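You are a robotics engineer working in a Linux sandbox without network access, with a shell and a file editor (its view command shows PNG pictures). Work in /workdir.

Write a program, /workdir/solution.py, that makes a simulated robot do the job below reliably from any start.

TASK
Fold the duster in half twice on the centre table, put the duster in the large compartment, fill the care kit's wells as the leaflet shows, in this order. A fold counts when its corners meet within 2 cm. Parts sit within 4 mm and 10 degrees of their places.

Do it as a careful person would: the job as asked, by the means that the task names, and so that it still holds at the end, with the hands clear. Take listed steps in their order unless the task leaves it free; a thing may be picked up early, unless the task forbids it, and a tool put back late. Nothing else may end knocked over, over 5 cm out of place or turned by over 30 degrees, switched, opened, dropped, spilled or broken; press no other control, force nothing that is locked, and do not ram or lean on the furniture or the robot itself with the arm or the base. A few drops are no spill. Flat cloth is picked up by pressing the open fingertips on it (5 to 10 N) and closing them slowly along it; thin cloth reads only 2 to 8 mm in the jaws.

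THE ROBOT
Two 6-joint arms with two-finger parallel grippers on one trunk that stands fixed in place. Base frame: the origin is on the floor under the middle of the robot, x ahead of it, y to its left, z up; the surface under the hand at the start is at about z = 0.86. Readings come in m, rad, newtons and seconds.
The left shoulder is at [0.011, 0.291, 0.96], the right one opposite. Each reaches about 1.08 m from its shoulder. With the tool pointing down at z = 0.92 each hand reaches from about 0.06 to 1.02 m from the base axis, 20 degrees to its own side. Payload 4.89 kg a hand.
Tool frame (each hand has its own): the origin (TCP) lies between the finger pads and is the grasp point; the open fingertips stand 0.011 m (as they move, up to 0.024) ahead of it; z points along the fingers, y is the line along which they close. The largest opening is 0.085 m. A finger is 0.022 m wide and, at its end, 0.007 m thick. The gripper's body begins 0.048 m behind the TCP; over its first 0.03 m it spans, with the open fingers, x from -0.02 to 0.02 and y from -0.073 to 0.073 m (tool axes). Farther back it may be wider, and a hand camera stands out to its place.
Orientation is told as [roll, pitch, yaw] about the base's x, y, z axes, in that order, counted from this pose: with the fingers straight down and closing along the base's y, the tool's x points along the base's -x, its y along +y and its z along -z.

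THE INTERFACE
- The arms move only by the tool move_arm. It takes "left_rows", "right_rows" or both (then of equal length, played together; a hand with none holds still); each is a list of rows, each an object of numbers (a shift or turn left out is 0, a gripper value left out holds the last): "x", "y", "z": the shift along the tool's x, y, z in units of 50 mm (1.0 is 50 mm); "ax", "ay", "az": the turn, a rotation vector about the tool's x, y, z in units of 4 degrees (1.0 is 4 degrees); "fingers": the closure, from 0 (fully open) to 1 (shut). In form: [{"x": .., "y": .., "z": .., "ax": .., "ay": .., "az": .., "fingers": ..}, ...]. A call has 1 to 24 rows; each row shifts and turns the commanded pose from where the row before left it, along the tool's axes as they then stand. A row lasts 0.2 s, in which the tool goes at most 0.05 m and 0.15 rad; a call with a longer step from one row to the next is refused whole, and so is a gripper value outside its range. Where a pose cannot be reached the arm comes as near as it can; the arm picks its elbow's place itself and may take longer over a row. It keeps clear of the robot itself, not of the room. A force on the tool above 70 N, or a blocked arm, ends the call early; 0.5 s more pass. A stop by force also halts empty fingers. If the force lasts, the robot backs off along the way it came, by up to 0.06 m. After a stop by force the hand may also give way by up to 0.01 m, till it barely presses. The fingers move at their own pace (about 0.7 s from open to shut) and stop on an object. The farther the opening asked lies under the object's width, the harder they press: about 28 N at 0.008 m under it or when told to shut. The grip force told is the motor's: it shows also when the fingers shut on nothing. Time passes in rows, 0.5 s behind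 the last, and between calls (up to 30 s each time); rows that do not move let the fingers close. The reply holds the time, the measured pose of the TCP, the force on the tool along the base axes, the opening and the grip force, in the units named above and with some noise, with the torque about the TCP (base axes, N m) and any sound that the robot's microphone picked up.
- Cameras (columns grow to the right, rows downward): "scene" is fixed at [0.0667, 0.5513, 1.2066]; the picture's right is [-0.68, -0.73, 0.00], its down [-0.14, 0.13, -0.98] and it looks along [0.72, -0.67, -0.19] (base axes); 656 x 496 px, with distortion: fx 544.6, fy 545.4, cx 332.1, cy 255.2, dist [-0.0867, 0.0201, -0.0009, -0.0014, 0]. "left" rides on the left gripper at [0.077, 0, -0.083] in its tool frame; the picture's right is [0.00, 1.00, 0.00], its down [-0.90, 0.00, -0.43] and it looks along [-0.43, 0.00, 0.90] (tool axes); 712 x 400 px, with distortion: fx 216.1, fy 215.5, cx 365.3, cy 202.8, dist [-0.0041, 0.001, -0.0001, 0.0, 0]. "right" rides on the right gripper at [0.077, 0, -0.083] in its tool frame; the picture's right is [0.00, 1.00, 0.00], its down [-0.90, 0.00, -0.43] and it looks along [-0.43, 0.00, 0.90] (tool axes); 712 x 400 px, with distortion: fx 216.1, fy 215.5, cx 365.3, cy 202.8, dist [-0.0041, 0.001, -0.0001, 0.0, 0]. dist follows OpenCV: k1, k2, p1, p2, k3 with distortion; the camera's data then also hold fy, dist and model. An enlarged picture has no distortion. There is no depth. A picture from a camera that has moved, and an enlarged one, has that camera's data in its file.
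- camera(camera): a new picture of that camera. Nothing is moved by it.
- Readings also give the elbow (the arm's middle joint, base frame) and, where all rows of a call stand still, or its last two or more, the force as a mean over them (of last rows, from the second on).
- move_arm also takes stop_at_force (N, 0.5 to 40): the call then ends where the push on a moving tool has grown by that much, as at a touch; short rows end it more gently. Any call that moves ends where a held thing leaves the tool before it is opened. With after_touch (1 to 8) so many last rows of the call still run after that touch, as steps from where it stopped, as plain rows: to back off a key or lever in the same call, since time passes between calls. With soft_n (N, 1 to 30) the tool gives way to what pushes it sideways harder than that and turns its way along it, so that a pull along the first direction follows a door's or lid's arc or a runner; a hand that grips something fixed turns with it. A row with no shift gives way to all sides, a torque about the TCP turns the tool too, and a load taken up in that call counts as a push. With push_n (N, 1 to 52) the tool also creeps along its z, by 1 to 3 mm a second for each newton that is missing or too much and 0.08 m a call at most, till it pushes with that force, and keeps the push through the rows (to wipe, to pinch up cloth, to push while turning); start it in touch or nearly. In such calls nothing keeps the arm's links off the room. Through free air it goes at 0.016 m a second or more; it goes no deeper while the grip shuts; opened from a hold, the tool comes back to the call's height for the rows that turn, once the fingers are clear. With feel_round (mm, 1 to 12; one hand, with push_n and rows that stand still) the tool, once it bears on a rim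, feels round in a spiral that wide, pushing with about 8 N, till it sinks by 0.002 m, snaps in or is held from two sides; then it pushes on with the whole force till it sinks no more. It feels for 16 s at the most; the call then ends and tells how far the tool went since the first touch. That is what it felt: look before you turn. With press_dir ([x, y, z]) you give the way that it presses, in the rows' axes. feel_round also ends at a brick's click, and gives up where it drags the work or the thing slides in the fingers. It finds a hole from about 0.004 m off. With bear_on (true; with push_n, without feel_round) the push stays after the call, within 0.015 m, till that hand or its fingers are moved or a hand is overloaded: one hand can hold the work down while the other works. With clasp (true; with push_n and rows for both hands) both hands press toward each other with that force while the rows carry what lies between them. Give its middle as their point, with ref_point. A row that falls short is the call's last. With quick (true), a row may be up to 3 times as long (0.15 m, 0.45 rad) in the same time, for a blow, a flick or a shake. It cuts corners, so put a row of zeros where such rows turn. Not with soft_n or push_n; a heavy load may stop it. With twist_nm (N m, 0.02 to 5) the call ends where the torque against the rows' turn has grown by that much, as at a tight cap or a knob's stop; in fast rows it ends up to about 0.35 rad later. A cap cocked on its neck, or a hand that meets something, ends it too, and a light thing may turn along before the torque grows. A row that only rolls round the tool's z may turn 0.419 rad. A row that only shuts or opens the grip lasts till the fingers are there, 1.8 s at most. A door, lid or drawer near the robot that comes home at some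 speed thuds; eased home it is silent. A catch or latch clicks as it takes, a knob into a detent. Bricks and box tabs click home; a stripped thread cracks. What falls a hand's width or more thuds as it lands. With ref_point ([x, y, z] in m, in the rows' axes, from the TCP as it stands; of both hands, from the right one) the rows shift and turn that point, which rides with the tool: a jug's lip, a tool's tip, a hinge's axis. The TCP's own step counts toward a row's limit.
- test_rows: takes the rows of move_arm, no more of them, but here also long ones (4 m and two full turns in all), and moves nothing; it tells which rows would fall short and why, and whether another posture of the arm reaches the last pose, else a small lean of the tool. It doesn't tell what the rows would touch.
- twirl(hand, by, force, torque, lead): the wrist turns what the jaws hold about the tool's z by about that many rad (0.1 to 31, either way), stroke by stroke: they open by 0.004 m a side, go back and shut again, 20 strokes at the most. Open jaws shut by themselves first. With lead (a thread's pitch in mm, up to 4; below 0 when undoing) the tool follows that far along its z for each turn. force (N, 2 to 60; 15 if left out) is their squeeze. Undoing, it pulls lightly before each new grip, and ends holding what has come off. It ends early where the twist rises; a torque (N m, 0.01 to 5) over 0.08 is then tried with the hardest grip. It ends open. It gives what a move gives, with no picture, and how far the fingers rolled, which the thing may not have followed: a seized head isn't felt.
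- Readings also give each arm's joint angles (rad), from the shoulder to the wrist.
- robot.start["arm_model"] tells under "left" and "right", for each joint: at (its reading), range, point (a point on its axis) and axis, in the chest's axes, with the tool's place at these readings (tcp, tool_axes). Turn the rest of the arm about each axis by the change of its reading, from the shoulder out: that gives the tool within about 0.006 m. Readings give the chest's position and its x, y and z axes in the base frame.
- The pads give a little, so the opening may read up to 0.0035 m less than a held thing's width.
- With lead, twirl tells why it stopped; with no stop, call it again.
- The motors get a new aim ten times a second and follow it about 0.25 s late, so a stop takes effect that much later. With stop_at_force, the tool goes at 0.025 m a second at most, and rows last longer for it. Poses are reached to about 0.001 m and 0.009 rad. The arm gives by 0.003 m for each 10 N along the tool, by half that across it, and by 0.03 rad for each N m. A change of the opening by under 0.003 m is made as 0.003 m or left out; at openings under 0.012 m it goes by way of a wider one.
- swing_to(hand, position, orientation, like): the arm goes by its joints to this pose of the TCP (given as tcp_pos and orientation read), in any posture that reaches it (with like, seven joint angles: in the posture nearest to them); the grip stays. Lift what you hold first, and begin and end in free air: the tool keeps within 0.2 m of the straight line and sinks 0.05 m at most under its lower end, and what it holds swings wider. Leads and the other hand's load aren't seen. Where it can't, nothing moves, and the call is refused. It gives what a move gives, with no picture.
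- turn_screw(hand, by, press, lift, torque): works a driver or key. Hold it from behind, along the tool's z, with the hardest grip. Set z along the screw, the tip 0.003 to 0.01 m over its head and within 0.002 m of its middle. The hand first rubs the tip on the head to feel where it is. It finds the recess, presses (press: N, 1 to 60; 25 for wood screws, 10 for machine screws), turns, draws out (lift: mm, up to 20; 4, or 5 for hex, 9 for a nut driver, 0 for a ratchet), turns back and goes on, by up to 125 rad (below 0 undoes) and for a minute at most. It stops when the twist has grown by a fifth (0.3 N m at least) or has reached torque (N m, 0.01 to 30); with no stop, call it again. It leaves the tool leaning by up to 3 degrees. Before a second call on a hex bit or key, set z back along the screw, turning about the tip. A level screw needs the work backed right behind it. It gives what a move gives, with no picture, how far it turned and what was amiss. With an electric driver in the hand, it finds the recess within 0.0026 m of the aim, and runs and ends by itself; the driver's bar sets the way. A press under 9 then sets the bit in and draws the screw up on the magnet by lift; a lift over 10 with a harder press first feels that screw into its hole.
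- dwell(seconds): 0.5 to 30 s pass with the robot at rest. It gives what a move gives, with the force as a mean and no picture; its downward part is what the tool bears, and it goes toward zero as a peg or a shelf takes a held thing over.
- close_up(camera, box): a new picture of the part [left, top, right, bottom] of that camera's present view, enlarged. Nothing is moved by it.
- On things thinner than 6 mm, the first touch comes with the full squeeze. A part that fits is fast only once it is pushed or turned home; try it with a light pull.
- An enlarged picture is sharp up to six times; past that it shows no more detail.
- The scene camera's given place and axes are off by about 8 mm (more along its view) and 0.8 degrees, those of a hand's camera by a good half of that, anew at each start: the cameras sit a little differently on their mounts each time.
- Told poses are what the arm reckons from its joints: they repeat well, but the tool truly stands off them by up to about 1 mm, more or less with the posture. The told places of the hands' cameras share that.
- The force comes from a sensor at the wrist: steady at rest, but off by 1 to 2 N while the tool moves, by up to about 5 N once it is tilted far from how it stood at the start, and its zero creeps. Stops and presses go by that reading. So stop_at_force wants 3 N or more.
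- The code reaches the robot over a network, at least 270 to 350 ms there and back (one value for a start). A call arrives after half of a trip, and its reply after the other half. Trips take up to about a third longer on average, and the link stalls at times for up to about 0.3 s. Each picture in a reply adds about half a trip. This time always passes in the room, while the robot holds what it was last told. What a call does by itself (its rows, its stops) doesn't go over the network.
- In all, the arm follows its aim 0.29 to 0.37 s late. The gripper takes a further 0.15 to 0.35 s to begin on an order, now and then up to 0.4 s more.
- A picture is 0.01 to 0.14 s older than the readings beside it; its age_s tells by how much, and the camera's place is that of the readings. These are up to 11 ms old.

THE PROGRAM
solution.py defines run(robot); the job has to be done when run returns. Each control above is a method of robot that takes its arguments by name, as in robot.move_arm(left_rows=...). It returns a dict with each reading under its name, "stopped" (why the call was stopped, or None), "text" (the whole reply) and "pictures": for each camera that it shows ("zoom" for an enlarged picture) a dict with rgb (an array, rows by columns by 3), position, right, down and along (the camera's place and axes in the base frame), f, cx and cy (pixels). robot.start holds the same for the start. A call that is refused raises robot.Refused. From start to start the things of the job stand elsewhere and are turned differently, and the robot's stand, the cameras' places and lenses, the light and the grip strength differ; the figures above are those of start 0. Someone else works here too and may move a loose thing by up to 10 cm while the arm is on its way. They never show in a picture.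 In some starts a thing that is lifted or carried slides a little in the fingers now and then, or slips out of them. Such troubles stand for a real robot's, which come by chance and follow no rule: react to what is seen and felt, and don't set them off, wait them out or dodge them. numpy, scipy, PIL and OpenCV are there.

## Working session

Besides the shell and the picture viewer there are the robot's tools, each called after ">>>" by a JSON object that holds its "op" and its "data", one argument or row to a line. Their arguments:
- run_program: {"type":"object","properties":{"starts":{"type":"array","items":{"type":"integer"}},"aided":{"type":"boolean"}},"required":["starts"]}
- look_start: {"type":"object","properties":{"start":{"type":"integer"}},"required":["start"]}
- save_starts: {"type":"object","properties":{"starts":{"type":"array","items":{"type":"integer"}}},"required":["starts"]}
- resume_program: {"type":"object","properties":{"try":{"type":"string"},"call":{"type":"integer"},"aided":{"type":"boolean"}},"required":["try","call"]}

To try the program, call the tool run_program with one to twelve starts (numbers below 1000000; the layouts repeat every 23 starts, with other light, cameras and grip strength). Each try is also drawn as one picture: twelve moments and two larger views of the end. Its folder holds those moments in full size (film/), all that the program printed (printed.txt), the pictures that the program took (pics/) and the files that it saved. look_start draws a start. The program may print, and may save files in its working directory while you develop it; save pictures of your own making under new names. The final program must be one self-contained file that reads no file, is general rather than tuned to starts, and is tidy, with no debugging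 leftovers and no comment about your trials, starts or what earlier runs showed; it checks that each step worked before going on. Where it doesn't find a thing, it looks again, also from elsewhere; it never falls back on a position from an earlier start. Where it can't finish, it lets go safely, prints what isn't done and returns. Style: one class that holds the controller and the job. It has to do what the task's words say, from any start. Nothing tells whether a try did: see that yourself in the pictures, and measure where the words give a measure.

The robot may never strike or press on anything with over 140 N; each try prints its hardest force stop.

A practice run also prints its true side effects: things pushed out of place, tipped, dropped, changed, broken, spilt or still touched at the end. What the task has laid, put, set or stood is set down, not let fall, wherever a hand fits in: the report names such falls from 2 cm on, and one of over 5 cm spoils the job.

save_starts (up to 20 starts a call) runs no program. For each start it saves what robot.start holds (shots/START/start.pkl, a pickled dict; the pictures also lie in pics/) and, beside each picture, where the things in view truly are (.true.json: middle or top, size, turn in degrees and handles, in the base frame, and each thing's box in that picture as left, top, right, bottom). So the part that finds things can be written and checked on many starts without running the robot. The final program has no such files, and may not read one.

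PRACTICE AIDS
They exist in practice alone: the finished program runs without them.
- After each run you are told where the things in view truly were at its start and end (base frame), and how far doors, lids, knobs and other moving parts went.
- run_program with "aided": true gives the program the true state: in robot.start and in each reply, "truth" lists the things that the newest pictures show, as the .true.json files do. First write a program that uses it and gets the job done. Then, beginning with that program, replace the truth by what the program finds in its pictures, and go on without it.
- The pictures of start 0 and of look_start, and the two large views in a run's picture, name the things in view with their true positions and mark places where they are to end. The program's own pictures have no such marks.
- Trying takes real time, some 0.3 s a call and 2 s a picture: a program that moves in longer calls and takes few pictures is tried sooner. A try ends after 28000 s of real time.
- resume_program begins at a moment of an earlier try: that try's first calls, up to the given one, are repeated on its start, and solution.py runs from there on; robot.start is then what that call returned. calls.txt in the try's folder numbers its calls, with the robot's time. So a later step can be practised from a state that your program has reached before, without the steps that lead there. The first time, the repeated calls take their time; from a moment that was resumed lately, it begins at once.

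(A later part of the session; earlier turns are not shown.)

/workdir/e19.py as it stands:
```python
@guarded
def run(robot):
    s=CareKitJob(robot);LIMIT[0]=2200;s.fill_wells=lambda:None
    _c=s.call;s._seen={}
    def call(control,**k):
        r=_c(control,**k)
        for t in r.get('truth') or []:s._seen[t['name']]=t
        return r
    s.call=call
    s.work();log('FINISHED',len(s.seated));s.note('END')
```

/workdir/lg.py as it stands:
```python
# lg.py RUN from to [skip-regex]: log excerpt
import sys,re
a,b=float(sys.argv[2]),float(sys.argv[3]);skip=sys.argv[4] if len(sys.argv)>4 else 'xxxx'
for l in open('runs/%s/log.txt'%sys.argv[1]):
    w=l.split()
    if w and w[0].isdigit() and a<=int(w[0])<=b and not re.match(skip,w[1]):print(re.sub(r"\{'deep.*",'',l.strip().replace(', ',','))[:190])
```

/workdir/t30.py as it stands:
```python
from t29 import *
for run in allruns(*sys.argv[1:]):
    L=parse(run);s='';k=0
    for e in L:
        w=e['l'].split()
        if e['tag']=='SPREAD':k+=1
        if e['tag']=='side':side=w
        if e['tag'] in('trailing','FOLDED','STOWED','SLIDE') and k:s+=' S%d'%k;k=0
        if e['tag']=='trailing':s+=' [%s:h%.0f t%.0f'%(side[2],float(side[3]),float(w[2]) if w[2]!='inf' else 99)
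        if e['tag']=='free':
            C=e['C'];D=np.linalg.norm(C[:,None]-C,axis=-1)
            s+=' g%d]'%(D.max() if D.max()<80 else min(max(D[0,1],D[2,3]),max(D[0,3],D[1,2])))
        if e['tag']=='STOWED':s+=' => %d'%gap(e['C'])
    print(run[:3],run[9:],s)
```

>>> {"op": "run_program", "data": {
  "starts": [110,111,107,2001,2002,2003,2004,2005,2006,2007,2008,2009],
  "aided": true
}}

```text
start 110: the program ran to its end; ended at 538 s after 228 calls; force stops 0; side effects: none; picture: runs/036_start110/film.png
truly, at the start (base frame, m): duster middle [0.732, 0.224, 0.883], its own corners [[0.788, 0.129, 0.861], [0.77, 0.244, 0.861], [0.697, 0.314, 0.861], [0.736, 0.16, 0.867]], 19% lying open; centre table top [1.015, 0.1, 0.86], turned 90.0 degrees; large compartment top [0.779, -0.161, 0.875], turned -90.0 degrees; polish bottle middle [0.637, -0.004, 0.92], turned -62.0 degrees; fret oil bottle middle [0.633, -0.084, 0.911], turned -90.0 degrees; dusting brush middle [0.707, -0.414, 0.906], turned -119.0 degrees; guitar slide middle [0.613, -0.169, 0.899], turned -104.0 degrees; bridge pin tube middle [0.616, -0.281, 0.895], turned -81.0 degrees; lube stick middle [0.707, -0.022, 0.893], turned 15.0 degrees; pick tin middle [0.633, -0.353, 0.887], turned -90.0 degrees; wax pot middle [0.606, -0.403, 0.888], turned 177.0 degrees; packing work board middle [0.745, -0.22, 0.865], turned -90.0 degrees; care kit case middle [0.779, -0.22, 0.883], turned -90.0 degrees
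truly, at the end (base frame, m): duster middle [0.776, -0.167, 0.88], its own corners [[0.702, -0.231, 0.88], [0.707, -0.237, 0.876], [0.71, -0.237, 0.886], [0.709, -0.237, 0.88]], 24% lying open; centre table top [1.015, 0.1, 0.86], turned 90.0 degrees; large compartment top [0.779, -0.161, 0.875], turned -90.0 degrees; polish bottle middle [0.631, -0.222, 0.92], turned -72.0 degrees; fret oil bottle middle [0.633, -0.084, 0.911], turned -90.0 degrees; dusting brush middle [0.707, -0.414, 0.906], turned -119.0 degrees; guitar slide middle [0.613, -0.169, 0.899], turned -104.0 degrees; bridge pin tube middle [0.616, -0.281, 0.895], turned -81.0 degrees; lube stick middle [0.777, -0.415, 0.893], turned 6.0 degrees; pick tin middle [0.633, -0.353, 0.887], turned -90.0 degrees; wax pot middle [0.606, -0.403, 0.888], turned 177.0 degrees; packing work board middle [0.745, -0.22, 0.865], turned -90.0 degrees
truly, parts that move: gummed tape dispenser lever turns from 0 (shut) to 40 (open) degrees: -0 at the start, -0 to -0 on the way, -0 at the end; guitar high e string slides from 0 (shut) to 4 (open) mm: -0 at the start, -0 to -0 on the way, -0 at the end
Not done: the fret oil is not in its well; the polish is not in its well; the slide is not in its well; the brush is not in its well; the lube stick is not in its well; the pin tube is not in its well; the wax pot is not in its well; the pick tin is not in its well.

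start 111: the program ran to its end; ended at 589 s after 233 calls; force stops 0; side effects: none; picture: runs/036_start111/film.png
truly, at the start (base frame, m): duster middle [0.786, 0.226, 0.881], its own corners [[0.79, 0.109, 0.861], [0.829, 0.205, 0.861], [0.794, 0.331, 0.861], [0.755, 0.16, 0.878]], 22% lying open; centre table top [1.115, 0.1, 0.86], turned 90.0 degrees; large compartment top [0.879, -0.161, 0.875], turned -90.0 degrees; polish bottle middle [0.733, -0.024, 0.92], turned -90.0 degrees; fret oil bottle middle [0.723, -0.071, 0.911], turned 88.0 degrees; dusting brush middle [0.81, -0.012, 0.906], turned -137.0 degrees; guitar slide middle [0.721, -0.306, 0.899], turned 98.0 degrees; bridge pin tube middle [0.749, -0.204, 0.895], turned -9.0 degrees; lube stick middle [0.687, -0.421, 0.883], turned -115.0 degrees; pick tin middle [0.816, -0.436, 0.887], turned 131.0 degrees; wax pot middle [0.726, -0.482, 0.875], turned 176.0 degrees
truly, at the end (base frame, m): duster middle [0.875, -0.161, 0.879], its own corners [[0.798, -0.225, 0.877], [0.806, -0.231, 0.882], [0.806, -0.232, 0.884], [0.805, -0.233, 0.876]], 26% lying open; centre table top [1.115, 0.1, 0.86], turned 90.0 degrees; large compartment top [0.879, -0.161, 0.875], turned -90.0 degrees; polish bottle middle [0.734, -0.139, 0.92], turned -110.0 degrees; fret oil bottle middle [0.723, -0.071, 0.911], turned 88.0 degrees; dusting brush middle [0.747, -0.379, 0.906], turned -167.0 degrees; guitar slide middle [0.721, -0.306, 0.899], turned 98.0 degrees; bridge pin tube middle [0.749, -0.204, 0.895], turned -9.0 degrees; lube stick middle [0.687, -0.421, 0.883], turned -115.0 degrees; pick tin middle [0.816, -0.436, 0.887], turned 131.0 degrees; wax pot middle [0.726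, -0.482, 0.875], turned 176.0 degrees
truly, parts that move: gummed tape dispenser lever turns from 0 (shut) to 40 (open) degrees: -0 at the start, -0 to -0 on the way, -0 at the end
Not done: the fret oil is not in its well; the polish is not in its well; the slide is not in its well; the brush is not in its well; the lube stick is not in its well; the pin tube is not in its well; the wax pot is not in its well; the pick tin is not in its well.

start 107: the program ran to its end; ended at 1070 s after 391 calls; force stops 0; side effects: none; picture: runs/036_start107/film.png
truly, at the start (base frame, m): duster middle [0.707, 0.157, 0.876], its own corners [[0.798, 0.047, 0.861], [0.755, 0.172, 0.861], [0.701, 0.262, 0.861], [0.577, 0.127, 0.861]], 30% lying open; centre table top [1.015, 0.1, 0.86], turned 90.0 degrees; large compartment top [0.779, -0.161, 0.875], turned -90.0 degrees; polish bottle middle [0.665, 0.065, 0.877], turned 0.0 degrees; fret oil bottle middle [0.729, -0.024, 0.911], turned -160.0 degrees; dusting brush middle [0.584, -0.043, 0.896], turned 93.0 degrees; guitar slide middle [0.618, -0.235, 0.899], turned -39.0 degrees; bridge pin tube middle [0.627, -0.142, 0.895], turned 32.0 degrees; lube stick middle [0.705, -0.439, 0.893], turned 172.0 degrees; pick tin middle [0.633, -0.353, 0.887], turned -90.0 degrees; wax pot middle [0.573, -0.484, 0.875], turned 93.0 degrees; packing work board middle [0.745, -0.22, 0.865], turned -90.0 degrees; care kit case middle [0.779, -0.22, 0.883], turned -90.0 degrees
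truly, at the end (base frame, m): duster middle [0.772, -0.164, 0.879], its own corners [[0.704, -0.229, 0.89], [0.696, -0.23, 0.88], [0.696, -0.229, 0.881], [0.702, -0.226, 0.889]], 27% lying open; centre table top [1.015, 0.1, 0.86], turned 90.0 degrees; large compartment top [0.779, -0.161, 0.875], turned -90.0 degrees; polish bottle middle [0.754, -0.498, 0.91], turned -98.0 degrees; fret oil bottle middle [0.777, -0.414, 0.911], turned 170.0 degrees; dusting brush middle [0.646, -0.187, 0.906], turned 83.0 degrees; guitar slide middle [0.618, -0.235, 0.899], turned -39.0 degrees; bridge pin tube middle [0.627, -0.142, 0.895], turned 32.0 degrees; lube stick middle [0.705, -0.439, 0.893], turned 172.0 degrees; pick tin middle [0.633, -0.353, 0.887], turned -90.0 degrees; wax pot middle [0.573, -0.484, 0.875], turned 93.0 degrees; packing work board middle [0.745, -0.22, 0.865], turned -90.0 degrees
truly, parts that move: gummed tape dispenser lever turns from 0 (shut) to 40 (open) degrees: -0 at the start, -0 to -0 on the way, -0 at the end; guitar high e string slides from 0 (shut) to 4 (open) mm: -0 at the start, -0 to -0 on the way, -0 at the end
Not done: the fret oil is not in its well; the polish is not in its well; the slide is not in its well; the brush is not in its well; the lube stick is not in its well; the pin tube is not in its well; the wax pot is not in its well; the pick tin is not in its well.

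start 2001: the program ran to its end; ended at 464 s after 206 calls; force stops 0; side effects: none; picture: runs/036_start2001/film.png
truly, at the start (base frame, m): duster middle [0.785, 0.208, 0.88], its own corners [[0.81, 0.099, 0.861], [0.827, 0.204, 0.861], [0.791, 0.311, 0.861], [0.749, 0.122, 0.868]], 21% lying open; centre table top [1.015, 0.1, 0.86], turned 90.0 degrees; large compartment top [0.779, -0.161, 0.875], turned -90.0 degrees; polish bottle middle [0.607, -0.033, 0.92], turned 64.0 degrees; fret oil bottle middle [0.626, -0.224, 0.911], turned 81.0 degrees; dusting brush middle [0.584, -0.189, 0.896], turned 15.0 degrees; guitar slide middle [0.687, 0.051, 0.872], turned 0.0 degrees; bridge pin tube middle [0.629, -0.179, 0.895], turned 129.0 degrees; lube stick middle [0.574, -0.296, 0.869], turned 86.0 degrees; pick tin middle [0.633, -0.353, 0.887], turned -90.0 degrees; wax pot middle [0.606, -0.437, 0.888], turned -54.0 degrees; packing work board middle [0.745, -0.22, 0.865], turned -90.0 degrees; care kit case middle [0.779, -0.22, 0.883], turned -90.0 degrees
truly, at the end (base frame, m): duster middle [0.775, -0.162, 0.879], its own corners [[0.701, -0.23, 0.876], [0.707, -0.228, 0.887], [0.702, -0.229, 0.879], [0.702, -0.227, 0.878]], 26% lying open; centre table top [1.015, 0.1, 0.86], turned 90.0 degrees; large compartment top [0.779, -0.161, 0.875], turned -90.0 degrees; polish bottle middle [0.631, -0.126, 0.92], turned 64.0 degrees; fret oil bottle middle [0.626, -0.224, 0.911], turned 81.0 degrees; dusting brush middle [0.584, -0.189, 0.896], turned 15.0 degrees; guitar slide middle [0.68, -0.497, 0.872], turned -90.0 degrees; bridge pin tube middle [0.629, -0.179, 0.895], turned 129.0 degrees; lube stick middle [0.574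, -0.296, 0.869], turned 86.0 degrees; pick tin middle [0.633, -0.353, 0.887], turned -90.0 degrees; wax pot middle [0.606, -0.437, 0.888], turned -54.0 degrees; packing work board middle [0.745, -0.22, 0.865], turned -90.0 degrees
truly, parts that move: gummed tape dispenser lever turns from 0 (shut) to 40 (open) degrees: -0 at the start, -0 to -0 on the way, -0 at the end; guitar high e string slides from 0 (shut) to 4 (open) mm: -0 at the start, -0 to -0 on the way, -0 at the end
Not done: the fret oil is not in its well; the polish is not in its well; the slide is not in its well; the brush is not in its well; the lube stick is not in its well; the pin tube is not in its well; the wax pot is not in its well; the pick tin is not in its well.

start 2002: the program ran to its end; ended at 468 s after 200 calls; force stops 0; side effects: none; picture: runs/036_start2002/film.png
truly, at the start (base frame, m): duster middle [0.804, 0.313, 0.881], its own corners [[0.822, 0.203, 0.861], [0.844, 0.301, 0.861], [0.805, 0.427, 0.861], [0.772, 0.229, 0.878]], 21% lying open; centre table top [1.115, 0.15, 0.86], turned 90.0 degrees; large compartment top [0.879, -0.111, 0.875], turned -90.0 degrees; polish bottle middle [0.716, -0.038, 0.92], turned -173.0 degrees; fret oil bottle middle [0.788, 0.099, 0.873], turned 1.0 degrees; dusting brush middle [0.712, -0.09, 0.906], turned -180.0 degrees; guitar slide middle [0.707, -0.165, 0.899], turned 19.0 degrees; bridge pin tube middle [0.739, -0.255, 0.895], turned -163.0 degrees; lube stick middle [0.662, -0.124, 0.869], turned 92.0 degrees; pick tin middle [0.681, -0.344, 0.882], turned 60.0 degrees; wax pot middle [0.749, -0.421, 0.875], turned -177.0 degrees; packing work board middle [0.845, -0.17, 0.865], turned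 -90.0 degrees; care kit case middle [0.879, -0.17, 0.883], turned -90.0 degrees
truly, at the end (base frame, m): duster middle [0.877, -0.111, 0.879], its own corners [[0.808, -0.184, 0.876], [0.811, -0.183, 0.886], [0.804, -0.179, 0.879], [0.808, -0.181, 0.878]], 26% lying open; centre table top [1.115, 0.15, 0.86], turned 90.0 degrees; large compartment top [0.879, -0.111, 0.875], turned -90.0 degrees; polish bottle middle [0.716, -0.038, 0.92], turned -173.0 degrees; fret oil bottle middle [0.855, -0.459, 0.873], turned 90.0 degrees; dusting brush middle [0.712, -0.09, 0.906], turned -180.0 degrees; guitar slide middle [0.707, -0.165, 0.899], turned 19.0 degrees; bridge pin tube middle [0.739, -0.255, 0.895], turned -163.0 degrees; lube stick middle [0.662, -0.124, 0.869], turned 92.0 degrees; pick tin middle [0.681, -0.344, 0.882], turned 60.0 degrees; wax pot middle [0.749, -0.421, 0.875], turned -177.0 degrees
truly, parts that move: gummed tape dispenser lever turns from 0 (shut) to 40 (open) degrees: -0 at the start, -0 to -0 on the way, -0 at the end
Not done: the fret oil is not in its well; the polish is not in its well; the slide is not in its well; the brush is not in its well; the lube stick is not in its well; the pin tube is not in its well; the wax pot is not in its well; the pick tin is not in its well.

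start 2003: the program ran to its end; ended at 485 s after 194 calls; force stops 0; side effects: none; picture: runs/036_start2003/film.png
truly, at the start (base frame, m): duster middle [0.811, 0.141, 0.88], its own corners [[0.809, 0.024, 0.861], [0.847, 0.121, 0.861], [0.81, 0.247, 0.861], [0.766, 0.063, 0.869]], 20% lying open; centre table top [1.065, 0.05, 0.86], turned 90.0 degrees; large compartment top [0.829, -0.211, 0.875], turned -90.0 degrees; polish bottle middle [0.667, -0.4, 0.92], turned 157.0 degrees; fret oil bottle middle [0.634, -0.15, 0.901], turned -123.0 degrees; dusting brush middle [0.683, -0.189, 0.906], turned -90.0 degrees; guitar slide middle [0.673, -0.009, 0.872], turned 0.0 degrees; bridge pin tube middle [0.697, -0.265, 0.895], turned 178.0 degrees; lube stick middle [0.658, -0.247, 0.893], turned 98.0 degrees; pick tin middle [0.738, -0.532, 0.878], turned -173.0 degrees; wax pot middle [0.67, -0.528, 0.875], turned 3.0 degrees; packing work board middle [0.795, -0.27, 0.865], turned -90.0 degrees; care kit case middle [0.829, -0.27, 0.883], turned -90.0 degrees
truly, at the end (base frame, m): duster middle [0.822, -0.209, 0.879], its own corners [[0.751, -0.275, 0.878], [0.751, -0.283, 0.876], [0.759, -0.282, 0.882], [0.759, -0.281, 0.878]], 27% lying open; centre table top [1.065, 0.05, 0.86], turned 90.0 degrees; large compartment top [0.829, -0.211, 0.875], turned -90.0 degrees; polish bottle middle [0.667, -0.4, 0.92], turned 157.0 degrees; fret oil bottle middle [0.634, -0.15, 0.901], turned -123.0 degrees; dusting brush middle [0.683, -0.189, 0.906], turned -90.0 degrees; guitar slide middle [0.695, -0.331, 0.899], turned -145.0 degrees; bridge pin tube middle [0.697, -0.265, 0.895], turned 178.0 degrees; lube stick middle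 [0.658, -0.247, 0.893], turned 98.0 degrees; pick tin middle [0.738, -0.532, 0.878], turned -173.0 degrees; wax pot middle [0.67, -0.528, 0.875], turned 3.0 degrees
truly, parts that move: gummed tape dispenser lever turns from 0 (shut) to 40 (open) degrees: -0 at the start, -0 to -0 on the way, -0 at the end
Not done: the fret oil is not in its well; the polish is not in its well; the slide is not in its well; the brush is not in its well; the lube stick is not in its well; the pin tube is not in its well; the wax pot is not in its well; the pick tin is not in its well.

start 2004: the program ran to its end; ended at 637 s after 275 calls; force stops 0; side effects: none; picture: runs/036_start2004/film.png
truly, at the start (base frame, m): duster middle [0.721, 0.187, 0.88], its own corners [[0.745, 0.075, 0.861], [0.758, 0.176, 0.861], [0.703, 0.295, 0.861], [0.69, 0.108, 0.866]], 20% lying open; centre table top [1.015, 0.1, 0.86], turned 90.0 degrees; large compartment top [0.779, -0.161, 0.875], turned -90.0 degrees; polish bottle middle [0.634, -0.091, 0.92], turned -128.0 degrees; fret oil bottle middle [0.583, -0.156, 0.901], turned -32.0 degrees; dusting brush middle [0.648, -0.257, 0.906], turned 173.0 degrees; guitar slide middle [0.689, -0.01, 0.899], turned 139.0 degrees; bridge pin tube middle [0.615, -0.371, 0.895], turned -116.0 degrees; lube stick middle [0.71, -0.454, 0.883], turned -13.0 degrees; pick tin middle [0.628, -0.308, 0.887], turned 108.0 degrees; wax pot middle [0.556, -0.406, 0.875], turned -93.0 degrees; packing work board middle [0.745, -0.22, 0.865], turned -90.0 degrees; care kit case middle [0.779, -0.22, 0.883], turned -90.0 degrees
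truly, at the end (base frame, m): duster middle [0.775, -0.16, 0.879], its own corners [[0.707, -0.233, 0.881], [0.705, -0.225, 0.89], [0.703, -0.23, 0.882], [0.704, -0.226, 0.88]], 26% lying open; centre table top [1.015, 0.1, 0.86], turned 90.0 degrees; large compartment top [0.779, -0.161, 0.875], turned -90.0 degrees; polish bottle middle [0.634, -0.091, 0.92], turned -128.0 degrees; fret oil bottle middle [0.583, -0.156, 0.901], turned -32.0 degrees; dusting brush middle [0.648, -0.257, 0.906], turned 173.0 degrees; guitar slide middle [0.645, -0.186, 0.899], turned 128.0 degrees; bridge pin tube middle [0.615, -0.371, 0.895], turned -116.0 degrees; lube stick middle [0.71, -0.454, 0.883], turned -13.0 degrees; pick tin middle [0.628, -0.308, 0.887], turned 108.0 degrees; wax pot middle [0.556, -0.406, 0.875], turned -93.0 degrees; packing work board middle [0.745, -0.22, 0.865], turned -90.0 degrees
truly, parts that move: gummed tape dispenser lever turns from 0 (shut) to 40 (open) degrees: -0 at the start, -0 to -0 on the way, -0 at the end; guitar high e string slides from 0 (shut) to 4 (open) mm: -0 at the start, -0 to -0 on the way, -0 at the end
Not done: the fret oil is not in its well; the polish is not in its well; the slide is not in its well; the brush is not in its well; the lube stick is not in its well; the pin tube is not in its well; the wax pot is not in its well; the pick tin is not in its well.

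start 2005: the program ran to its end; ended at 681 s after 258 calls; force stops 0; side effects: none; picture: runs/036_start2005/film.png
truly, at the start (base frame, m): duster middle [0.703, 0.336, 0.882], its own corners [[0.735, 0.224, 0.861], [0.737, 0.336, 0.861], [0.687, 0.45, 0.861], [0.682, 0.276, 0.877]], 18% lying open; centre table top [1.015, 0.2, 0.86], turned 90.0 degrees; large compartment top [0.779, -0.061, 0.875], turned -90.0 degrees; polish bottle middle [0.618, -0.189, 0.92], turned 168.0 degrees; fret oil bottle middle [0.642, 0.043, 0.911], turned -139.0 degrees; dusting brush middle [0.633, -0.039, 0.906], turned -90.0 degrees; guitar slide middle [0.633, -0.093, 0.899], turned -90.0 degrees; bridge pin tube middle [0.584, -0.041, 0.885], turned -100.0 degrees; lube stick middle [0.586, -0.137, 0.883], turned -4.0 degrees; pick tin middle [0.603, -0.332, 0.887], turned -68.0 degrees; wax pot middle [0.643, -0.138, 0.888], turned -98.0 degrees
truly, at the end (base frame, m): duster middle [0.779, -0.062, 0.879], its own corners [[0.705, -0.13, 0.879], [0.71, -0.131, 0.88], [0.711, -0.131, 0.886], [0.71, -0.132, 0.876]], 27% lying open; centre table top [1.015, 0.2, 0.86], turned 90.0 degrees; large compartment top [0.779, -0.061, 0.875], turned -90.0 degrees; polish bottle middle [0.618, -0.189, 0.92], turned 168.0 degrees; fret oil bottle middle [0.645, -0.268, 0.911], turned -159.0 degrees; dusting brush middle [0.633, -0.039, 0.906], turned -90.0 degrees; guitar slide middle [0.633, -0.093, 0.899], turned -90.0 degrees; bridge pin tube middle [0.584, -0.041, 0.885], turned -100.0 degrees; lube stick middle [0.586, -0.137, 0.883], turned -4.0 degrees; pick tin middle [0.603, -0.332, 0.887], turned -68.0 degrees; wax pot middle [0.643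, -0.138, 0.888], turned -98.0 degrees
truly, parts that move: guitar high e string slides from 0 (shut) to 4 (open) mm: -0 at the start, -0 to -0 on the way, -0 at the end; guitar g tuning peg turns from -360 (shut) to 360 (open) degrees: 0 at the start, 0 to 0 on the way, 0 at the end; guitar b tuning peg turns from -360 (shut) to 360 (open) degrees: 0 at the start, 0 to 0 on the way, 0 at the end; guitar high e tuning peg turns from -360 (shut) to 360 (open) degrees: 0 at the start, 0 to 0 on the way, 0 at the end
Not done: the fret oil is not in its well; the polish is not in its well; the slide is not in its well; the brush is not in its well; the lube stick is not in its well; the pin tube is not in its well; the wax pot is not in its well; the pick tin is not in its well.

start 2006: the program ran to its end; ended at 484 s after 192 calls; force stops 0; side effects: none; picture: runs/036_start2006/film.png
truly, at the start (base frame, m): duster middle [0.758, 0.214, 0.881], its own corners [[0.78, 0.102, 0.861], [0.782, 0.223, 0.861], [0.742, 0.324, 0.861], [0.747, 0.164, 0.88]], 17% lying open; centre table top [1.015, 0.1, 0.86], turned 90.0 degrees; large compartment top [0.779, -0.161, 0.875], turned -90.0 degrees; polish bottle middle [0.686, -0.009, 0.92], turned -47.0 degrees; fret oil bottle middle [0.602, -0.101, 0.911], turned -40.0 degrees; dusting brush middle [0.645, -0.146, 0.906], turned -169.0 degrees; guitar slide middle [0.605, -0.189, 0.899], turned -22.0 degrees; bridge pin tube middle [0.568, -0.272, 0.871], turned -90.0 degrees; lube stick middle [0.69, -0.411, 0.893], turned 40.0 degrees; pick tin middle [0.633, -0.353, 0.887], turned -90.0 degrees; wax pot middle [0.636, -0.48, 0.875], turned -4.0 degrees; packing work board middle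 [0.745, -0.22, 0.865], turned -90.0 degrees; care kit case middle [0.779, -0.22, 0.883], turned -90.0 degrees
truly, at the end (base frame, m): duster middle [0.779, -0.159, 0.879], its own corners [[0.708, -0.231, 0.876], [0.707, -0.227, 0.877], [0.712, -0.231, 0.881], [0.716, -0.232, 0.882]], 27% lying open; centre table top [1.015, 0.1, 0.86], turned 90.0 degrees; large compartment top [0.779, -0.161, 0.875], turned -90.0 degrees; polish bottle middle [0.728, -0.485, 0.91], turned -87.0 degrees; fret oil bottle middle [0.602, -0.101, 0.911], turned -40.0 degrees; dusting brush middle [0.645, -0.146, 0.906], turned -169.0 degrees; guitar slide middle [0.605, -0.189, 0.899], turned -22.0 degrees; bridge pin tube middle [0.568, -0.272, 0.871], turned -90.0 degrees; lube stick middle [0.69, -0.411, 0.893], turned 40.0 degrees; pick tin middle [0.633, -0.353, 0.887], turned -90.0 degrees; wax pot middle [0.636, -0.48, 0.875], turned -4.0 degrees; packing work board middle [0.745, -0.22, 0.865], turned -90.0 degrees
truly, parts that move: gummed tape dispenser lever turns from 0 (shut) to 40 (open) degrees: -0 at the start, -0 to -0 on the way, -0 at the end; guitar high e tuning peg turns from -360 (shut) to 360 (open) degrees: 0 at the start, 0 to 0 on the way, 0 at the end; guitar b tuning peg turns from -360 (shut) to 360 (open) degrees: 0 at the start, 0 to 0 on the way, 0 at the end; guitar g tuning peg turns from -360 (shut) to 360 (open) degrees: 0 at the start, 0 to 0 on the way, 0 at the end; guitar high e string slides from 0 (shut) to 4 (open) mm: -0 at the start, -0 to -0 on the way, -0 at the end
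Not done: the fret oil is not in its well; the polish is not in its well; the slide is not in its well; the brush is not in its well; the lube stick is not in its well; the pin tube is not in its well; the wax pot is not in its well; the pick tin is not in its well.

start 2007: the program ran to its end; ended at 478 s after 199 calls; force stops 0; side effects: none; picture: runs/036_start2007/film.png
truly, at the start (base frame, m): duster middle [0.714, 0.224, 0.882], its own corners [[0.764, 0.128, 0.861], [0.762, 0.239, 0.861], [0.674, 0.313, 0.861], [0.706, 0.146, 0.862]], 21% lying open; centre table top [1.015, 0.1, 0.86], turned 90.0 degrees; large compartment top [0.779, -0.161, 0.875], turned -90.0 degrees; polish bottle middle [0.668, 0.07, 0.877], turned 0.0 degrees; fret oil bottle middle [0.731, -0.022, 0.911], turned 151.0 degrees; dusting brush middle [0.63, -0.081, 0.906], turned -19.0 degrees; guitar slide middle [0.697, -0.431, 0.899], turned 61.0 degrees; bridge pin tube middle [0.563, -0.162, 0.871], turned -96.0 degrees; lube stick middle [0.588, -0.114, 0.883], turned 127.0 degrees; pick tin middle [0.564, -0.355, 0.878], turned -91.0 degrees; wax pot middle [0.554, -0.23, 0.875], turned 96.0 degrees; packing work board middle [0.745, -0.22, 0.865], turned -90.0 degrees; care kit case middle [0.779, -0.22, 0.883], turned -90.0 degrees
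truly, at the end (base frame, m): duster middle [0.779, -0.163, 0.879], its own corners [[0.707, -0.234, 0.876], [0.712, -0.23, 0.888], [0.708, -0.232, 0.882], [0.708, -0.234, 0.878]], 27% lying open; centre table top [1.015, 0.1, 0.86], turned 90.0 degrees; large compartment top [0.779, -0.161, 0.875], turned -90.0 degrees; polish bottle middle [0.636, -0.282, 0.92], turned -146.0 degrees; fret oil bottle middle [0.645, -0.199, 0.911], turned 141.0 degrees; dusting brush middle [0.63, -0.081, 0.906], turned -19.0 degrees; guitar slide middle [0.697, -0.431, 0.899], turned 61.0 degrees; bridge pin tube middle [0.563, -0.162, 0.871], turned -96.0 degrees; lube stick middle [0.588, -0.114, 0.883], turned 127.0 degrees; pick tin middle [0.564, -0.355, 0.878], turned -91.0 degrees; wax pot middle [0.554, -0.23, 0.875], turned 96.0 degrees; packing work board middle [0.745, -0.22, 0.865], turned -90.0 degrees
truly, parts that move: gummed tape dispenser lever turns from 0 (shut) to 40 (open) degrees: -0 at the start, -0 to -0 on the way, -0 at the end; guitar high e string slides from 0 (shut) to 4 (open) mm: -0 at the start, -0 to -0 on the way, -0 at the end
Not done: the fret oil is not in its well; the polish is not in its well; the slide is not in its well; the brush is not in its well; the lube stick is not in its well; the pin tube is not in its well; the wax pot is not in its well; the pick tin is not in its well.

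start 2008: the program ran to its end; ended at 695 s after 238 calls; force stops 0; side effects: none; picture: runs/036_start2008/film.png
truly, at the start (base frame, m): duster middle [0.884, 0.284, 0.883], its own corners [[0.87, 0.176, 0.861], [0.928, 0.256, 0.861], [0.911, 0.379, 0.861], [0.819, 0.235, 0.861]], 18% lying open; centre table top [1.115, 0.15, 0.86], turned 90.0 degrees; large compartment top [0.879, -0.111, 0.875], turned -90.0 degrees; polish bottle middle [0.733, 0.026, 0.92], turned -90.0 degrees; fret oil bottle middle [0.681, -0.196, 0.901], turned -124.0 degrees; dusting brush middle [0.711, -0.076, 0.906], turned 20.0 degrees; guitar slide middle [0.729, -0.309, 0.899], turned 88.0 degrees; bridge pin tube middle [0.719, -0.034, 0.895], turned 0.0 degrees; lube stick middle [0.775, -0.382, 0.893], turned 38.0 degrees; pick tin middle [0.733, -0.26, 0.887], turned -114.0 degrees; wax pot middle [0.679, -0.363, 0.875], turned -92.0 degrees
truly, at the end (base frame, m): duster middle [0.873, -0.113, 0.88], its own corners [[0.807, -0.188, 0.886], [0.804, -0.186, 0.876], [0.795, -0.175, 0.881], [0.808, -0.187, 0.884]], 27% lying open; centre table top [1.115, 0.15, 0.86], turned 90.0 degrees; large compartment top [0.879, -0.111, 0.875], turned -90.0 degrees; polish bottle middle [0.731, -0.15, 0.92], turned -80.0 degrees; fret oil bottle middle [0.681, -0.196, 0.901], turned -124.0 degrees; dusting brush middle [0.711, -0.076, 0.906], turned 20.0 degrees; guitar slide middle [0.729, -0.309, 0.899], turned 88.0 degrees; bridge pin tube middle [0.719, -0.034, 0.895], turned 0.0 degrees; lube stick middle [0.775, -0.382, 0.893], turned 38.0 degrees; pick tin middle [0.733, -0.26, 0.887], turned -114.0 degrees; wax pot middle [0.679, -0.363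, 0.875], turned -92.0 degrees
truly, parts that move: gummed tape dispenser lever turns from 0 (shut) to 40 (open) degrees: -0 at the start, -0 to -0 on the way, -0 at the end; guitar b tuning peg turns from -360 (shut) to 360 (open) degrees: 0 at the start, 0 to 0 on the way, 0 at the end; guitar g tuning peg turns from -360 (shut) to 360 (open) degrees: 0 at the start, 0 to 0 on the way, 0 at the end
Not done: the fret oil is not in its well; the polish is not in its well; the slide is not in its well; the brush is not in its well; the lube stick is not in its well; the pin tube is not in its well; the wax pot is not in its well; the pick tin is not in its well.

start 2009: the program ran to its end; ended at 546 s after 226 calls; force stops 0; side effects: none; picture: runs/036_start2009/film.png
truly, at the start (base frame, m): duster middle [0.721, 0.331, 0.88], its own corners [[0.688, 0.224, 0.861], [0.762, 0.314, 0.861], [0.784, 0.413, 0.861], [0.663, 0.271, 0.864]], 22% lying open; centre table top [1.015, 0.15, 0.86], turned 90.0 degrees; large compartment top [0.779, -0.111, 0.875], turned -90.0 degrees; polish bottle middle [0.697, 0.048, 0.92], turned 96.0 degrees; fret oil bottle middle [0.584, 0.096, 0.873], turned 15.0 degrees; dusting brush middle [0.622, -0.28, 0.906], turned -141.0 degrees; guitar slide middle [0.609, -0.136, 0.899], turned 117.0 degrees; bridge pin tube middle [0.641, -0.057, 0.895], turned 34.0 degrees; lube stick middle [0.648, -0.331, 0.893], turned -7.0 degrees; pick tin middle [0.689, -0.424, 0.878], turned 2.0 degrees; wax pot middle [0.625, -0.388, 0.888], turned -2.0 degrees; care kit case middle [0.779, -0.17, 0.883], turned -90.0 degrees; packing work board middle [0.745, -0.17, 0.865], turned -90.0 degrees
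truly, at the end (base frame, m): duster middle [0.778, -0.11, 0.879], its own corners [[0.707, -0.179, 0.889], [0.707, -0.181, 0.878], [0.711, -0.178, 0.878], [0.711, -0.181, 0.876]], 27% lying open; centre table top [1.015, 0.15, 0.86], turned 90.0 degrees; large compartment top [0.779, -0.111, 0.875], turned -90.0 degrees; polish bottle middle [0.774, -0.435, 0.91], turned 76.0 degrees; fret oil bottle middle [0.645, -0.208, 0.911], turned -101.0 degrees; dusting brush middle [0.622, -0.28, 0.906], turned -141.0 degrees; guitar slide middle [0.609, -0.136, 0.899], turned 117.0 degrees; bridge pin tube middle [0.641, -0.057, 0.895], turned 34.0 degrees; lube stick middle [0.648, -0.331, 0.893], turned -7.0 degrees; pick tin middle [0.689, -0.424, 0.878], turned 2.0 degrees; wax pot middle [0.625, -0.388, 0.888], turned -2.0 degrees
truly, parts that move: gummed tape dispenser lever turns from 0 (shut) to 40 (open) degrees: -0 at the start, -0 to -0 on the way, -0 at the end; guitar g tuning peg turns from -360 (shut) to 360 (open) degrees: 0 at the start, 0 to 0 on the way, 0 at the end; guitar b tuning peg turns from -360 (shut) to 360 (open) degrees: 0 at the start, 0 to 0 on the way, 0 at the end; guitar high e string slides from 0 (shut) to 4 (open) mm: -0 at the start, -0 to -0 on the way, -0 at the end
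Not done: the fret oil is not in its well; the polish is not in its well; the slide is not in its well; the brush is not in its well; the lube stick is not in its well; the pin tube is not in its well; the wax pot is not in its well; the pick tin is not in its well.
```

```bash
cd /workdir && python3 fin.py >/dev/null; python3 t30.py 036; python3 t29.py 036; grep -h -c TROUBLE runs/036*/log.txt | tr '\n' ' '; grep -h "TROUBLE\|BROKEN\|STOP" runs/036*/log.txt | cut -c1-160; python3 lg.py 036_start2008 300 700 'travel|under|out|SLIDE|verdict|CLAMP' | cut -c1-170 | head -60
```

```text
036 107  S12 [0:h4 t2 g5] [1:h2 t3 g13] => 12
036 110  S2 [0:h5 t7 [0:h8 t4 g9] [1:h4 t6 g8] => 11
036 111  S4 [0:h5 t5 g4] [1:h4 t10 g12] => 12
036 2001  S1 [0:h7 t4 g6] [1:h3 t3 g10] => 12
036 2002  S1 [0:h5 t3 g7] [1:h3 t3 g10] => 10
036 2003  S2 [0:h3 t3 g6] [1:h2 t8 g9] => 11
036 2004  S2 [0:h3 t3 S1 [0:h4 t4 [0:h3 t4 g11] [1:h2 t5 g14] => 12
036 2005  S5 [0:h5 t7 [0:h6 t5 g5] [1:h4 t5 g10] => 10
036 2006  S2 [0:h6 t4 g4] [1:h6 t4 g7] => 11
036 2007  S2 [0:h4 t4 g6] [1:h3 t3 g11] => 13
036 2008  S6 [0:h3 t6 g7] [1:h4 t10 g15] => 18
036 2009  S3 [0:h5 t7 g9] [1:h2 t7 g11] => 13
fold 1 12
 med [-0.5  0.5  2.   1.  -1.5  4.5]
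 sd  [2.3 2.5 1.6 2.5 2.1 2.7]
 5%  [-3. -2.  1. -4. -3.  2.]
 95% [3. 5. 6. 3. 2. 9.]
fold 2 12
 med [-0.5 -0.2  4.8  1.   1.   4.   2.5  4.   2.  10.9]
 sd  [3.4 2.6 2.  1.3 1.8 2.5 2.6 3.7 0.8 2.3]
 5%  [-6. -4.  3.  1.  0.  2.  1.  0.  1.  8.]
 95% [ 4.  3.  8.  4.  5.  8.  8. 10.  3. 15.]
12 [10.92755899  9.8488578  12.44756658 12.44756658] [14.63370316 12.76659099 13.73310143 13.73310143]
[[15. 16. 18. 18.]
 [11. 13. 14. 14.]
 [11.  8. 14. 14.]
 [13.  4. 13. 13.]
 [12. 12. 13. 13.]
 [10.  4. 13. 13.]
 [15. 12. 12. 12.]
 [ 9. 10. 12. 12.]
 [ 7.  8. 11. 11.]
 [10. 12. 11. 11.]
 [10. 10. 11. 11.]
 [11.  9. 10. 10.]]
4 0 0 0 0 0 0 1 1 0 1 1  236 TROUBLE the duster slipped, or the arms were stopped
 292 STOP stopped in row 13 (right hand): the held thing left the tool; the commanded pose is now the measured one [] [(0.729, -0.84), (0.62, 1.54)]
 292 TROUBLE the duster slipped, or the arms were stopped
 482 TROUBLE the duster slipped, or the arms were stopped
 642 TROUBLE the duster slipped, or the arms were stopped
 180 TROUBLE the duster slipped, or the arms were stopped
 188 TROUBLE the duster slipped, or the arms were stopped
 282 STOP None ['right hand out of reach, approached as far as the arm can: row 16 (row 16: the arm would meet the other arm; short by 0.016 m and 0.017 rad)'] 
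 282 TROUBLE the arm was stopped: out of reach
 284 STOP None ['right hand out of reach, approached as far as the arm can: row 1 (row 1: the arm would meet the other arm; short by 0.004 m and 0.0 rad)'] [(0.
 287 STOP None ['right hand out of reach, approached as far as the arm can: row 6 (row 6: the arm would meet the other arm; short by 0.006 m and 0.0 rad)'] [(0.
 288 STOP None ['right hand out of reach, approached as far as the arm can: row 1 (row 1: the arm would meet the other arm; short by 0.016 m and 0.035 rad)'] [(
 264 TROUBLE the duster slipped, or the arms were stopped
306 SEEN 0 0.52 0.5 (114,123,1) (298,23,1) (200,276,2) (362,201,1) | tips (-202,-411,285) (121,219,376) w [84.8,85.3] 0/0
306 SPREAD tips False 0.044 0.912 (1,-1) c3:118 c0:89 span 252 [[337.0,316.2],[201.4,103.7]]
347 pinched 0.46 (134,98,1) (277,28,1) (211,286,1) (363,203,1) | tips (209,114,19) (342,324,20) w [2.0,3.2] 41/4
379 SEEN 0 0.45 0.4 (235,16,1) (134,103,1) (255,182,20) (202,301,1) | tips (-200,-412,286) (122,219,375) w [85.3,85.3] 0/0
379 SPREAD edge False 0.117 2.7 (-1,1) c3:16 c2:46 span 88 [[213.8,289.6],[212.0,201.3]]
400 pinched 0.38 (212,37,1) (121,132,1) (251,199,15) (214,299,17) | tips (219,211,23) (214,291,17) w [2.4,2.4] 41/42
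428 SEEN 0 0.64 0.61 (177,113,2) (2,8,26) (77,231,1) (291,145,21) | tips (-202,-412,285) (123,218,376) w [85.3,84.8] 0/0
428 SPREAD edge False 0.162 1.7 (-1,-1) c2:16 c3:5 span 213 [[85.4,216.9],[288.5,150.2]]
450 pinched 0.64 (176,113,2) (2,8,26) (82,216,15) (298,126,38) | tips (99,216,18) (299,145,20) w [2.0,2.4] 42/42
478 SEEN 0 0.91 0.89 (26,299,1) (61,8,11) (286,40,3) (308,287,4) | tips (-202,-409,287) (122,219,375) w [85.3,85.3] 0/0
478 side 0 3.1 -3.7 true-seen [[[2,2,11]],[[0,-1,1]]]
494 SLID 0.88 (-18,341,-8) (-17,47,0) (209,56,3) (261,300,1) | tips (-202,-409,287) (122,219,376) w [85.3,85.3] 0/0
494 juts 4.0 [-14.5,-17.3] [44.2,341.6]
507 clamped 0.89 (-20,339,17) (-22,50,17) (204,55,3) (256,301,1) | tips (-4,59,4) (-4,328,5) w [2.0,2.0] 11/41
526 apex 0.57 (162,338,138) (158,49,142) (23,41,1) (16,327,11) | tips (163,60,123) (162,327,118) w [2.0,1.5] 11/41
526 trailing 6.3 -0.358 [19.1,13.5] true-seen [[[4,5,1]],[[3,-6,11]]]
533 down 0.51 (20,330,27) (25,43,28) (23,41,1) (15,328,8) | tips (39,52,13) (35,319,13) w [2.0,1.5] 11/42
538 free 0.51 (13,333,9) (19,41,7) (23,40,1) (15,329,7) | tips (20,52,82) (15,319,81) w [14.0,13.6] 0/0
538 FOLDED
544 SEEN 1 0.52 0.51 (13,333,9) (19,41,7) (23,40,1) (15,329,7) | tips (-202,-409,286) (122,219,376) w [85.3,84.8] 0/0
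544 sizes [151.8,303.3]
544 eared False
544 side 1 4.1 -146.4 true-seen [[[-1,3,7],[3,2,1]],[[2,-3,9],[4,-7,7]]]
544 side 1 3.7 2.6 true-seen [[[2,-3,9],[4,-7,7]],[]]
567 SLID 0.53 (-17,47,8) (274,44,7) (276,49,1) (-14,49,7) | tips (-202,-410,286) (122,218,376) w [85.3,84.8] 0/0
567 juts 1.497 [-15.0,-16.3] [46.7,195.7]
579 clamped 0.51 (-20,49,18) (271,42,7) (273,47,1) (-14,50,13) | tips (-5,63,5) (-4,181,3) w [2.8,2.4] 42/42
598 apex 0.29 (157,43,139) (22,32,1) (17,46,11) (158,45,133) | tips (162,59,121) (162,176,119) w [2.4,2.4] 41/41
598 trailing 9.6 -1.193 [12.1,11.8] true-seen [[[10,0,1],[5,14,11]],[]]
604 down 0.25 (20,33,28) (16,33,1) (11,47,9) (24,35,22) | tips (33,48,14) (33,165,13) w [2.4,2.4] 41/42
610 free 0.25 (13,33,6) (17,33,1) (10,46,4) (16,34,5) | tips (16,43,84) (15,168,83) w [14.4,14.4] 0/0
610 FOLDED
615 SEEN 2 0.27 0.25 (13,33,6) (17,33,1) (10,46,4) (16,34,5) | tips (-201,-411,285) (122,218,376) w [85.3,85.3] 0/0
615 sizes [155.3,160.0]
615 eared False
615 side 2 6.8 -0.441 true-seen [[[5,0,6],[9,0,1],[2,13,4],[8,1,5]],[]]
631 SLID 0.26 (-18,46,6) (-12,47,-4) (-21,59,2) (-14,48,4) | tips (-201,-411,285) (122,220,375) w [85.3,85.3] 0/0
631 juts 7.8 [-22.0,-22.0] [47.0,198.0]
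639 spot 0.708 [0.876,-0.17,0.0]
653 clamped 0.25 (-20,47,22) (-15,47,15) (-22,61,20) (-17,49,18) | tips (-3,62,8) (-4,184,6) w [4.3,4.1] 41/42
656 STOW [-1.0,-0.003,0.0] 0.6
662 hang 0.08 (282,-240,223) (282,-239,216) (280,-227,225) (282,-238,220) | tips (287,-225,203) (285,-103,207) w [4.1,4.1] 41/41
662 watch 0.969
666 watch 0.989
672 down 0.24 (172,-239,50) (173,-238,44) (171,-225,53) (172,-236,47) | tips (179,-223,32) (179,-102,31) w [4.1,4.1] 42/41
672 leans [0.369,0.556]
677 STOWED 0.27 (155,-240,26) (152,-238,16) (143,-227,21) (156,-239,24) | tips (174,-228,105) (166,-100,104) w [14.0,14.0] 0/0
686 spot 0.721 [0.876,-0.17,0.0]
691 stowed sizes [154.4,153.1] 0.255
695 FINISHED 0
695 END 0.27 (155,-240,26) (152,-238,16) (143,-227,21) (156,-239,24) | tips (-202,-410,287) (-200,310,285) w [85.3,14.0] 0/0
```

```bash
cd /workdir && python3 fin.py && cp solution.py final_v2.py; diff final_v1.py final_v2.py
```

```text
undefined self.: set()
attrs never read: set()
2110 lines; longest 130 over 130: 0 over 120: 82 []
66a67,70
> # How far a corner may be from square as seen from afar and from close by, the most that the jaws read on one layer,
> # and how many rounds of looking and handling the duster is given.
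> ROUGH_FLAW, FINE_FLAW, ONE_LAYER, ROUNDS = 0.0085, 0.0074, 0.00225, 48
> 
375a380
>         self.rounds = 0
1613,1615c1618,1620
<     def flaw_allowed(self):
<         """How far a side's corners may be from square; the longer the duster has been spread in vain, the farther."""
<         return 0.016 if self.folds else 0.0085 + 0.0003 * self.spreads
---
>     def lenience(self):
>         """By how much more a corner may be flawed: a second layer blurs the outline, and a long struggle asks for less."""
>         return 0.008 if self.folds else 0.0004 * max(self.rounds - ROUNDS / 2, 0)
1636c1641
<                 if flaw < self.flaw_allowed() and abs(np.linalg.norm(side) - length) < play:
---
>                 if flaw < ROUGH_FLAW + self.lenience() and abs(np.linalg.norm(side) - length) < play:
1969c1974,1977
<         """Clamps a side, drags the duster out behind it, and brings it back onto the trailing side; tells whether it did."""
---
>         """Clamps a side, drags the duster out behind it, and brings it back onto the trailing side; tells whether it did.
> 
>         If a corner is dog-eared, in the jaws or on the table, the duster is laid out flat again instead.
>         """
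1986c1994,1996
<         if flaw > self.flaw_allowed() or abs(short) > 0.016 or np.abs(ahead - 0.018).max() > 0.023 or ahead.mean() > 0.028:
---
>         doubled = max(map(self.width, HANDS)) > ONE_LAYER + self.lenience() / 3
>         astray = abs(short) > 0.016 or np.abs(ahead - 0.018).max() > 0.023 or ahead.mean() > 0.028
>         if doubled or astray or flaw > FINE_FLAW + self.lenience():
2029c2039,2040
<         for _ in range(20):
---
>         while self.rounds < ROUNDS:
>             self.rounds += 1
```

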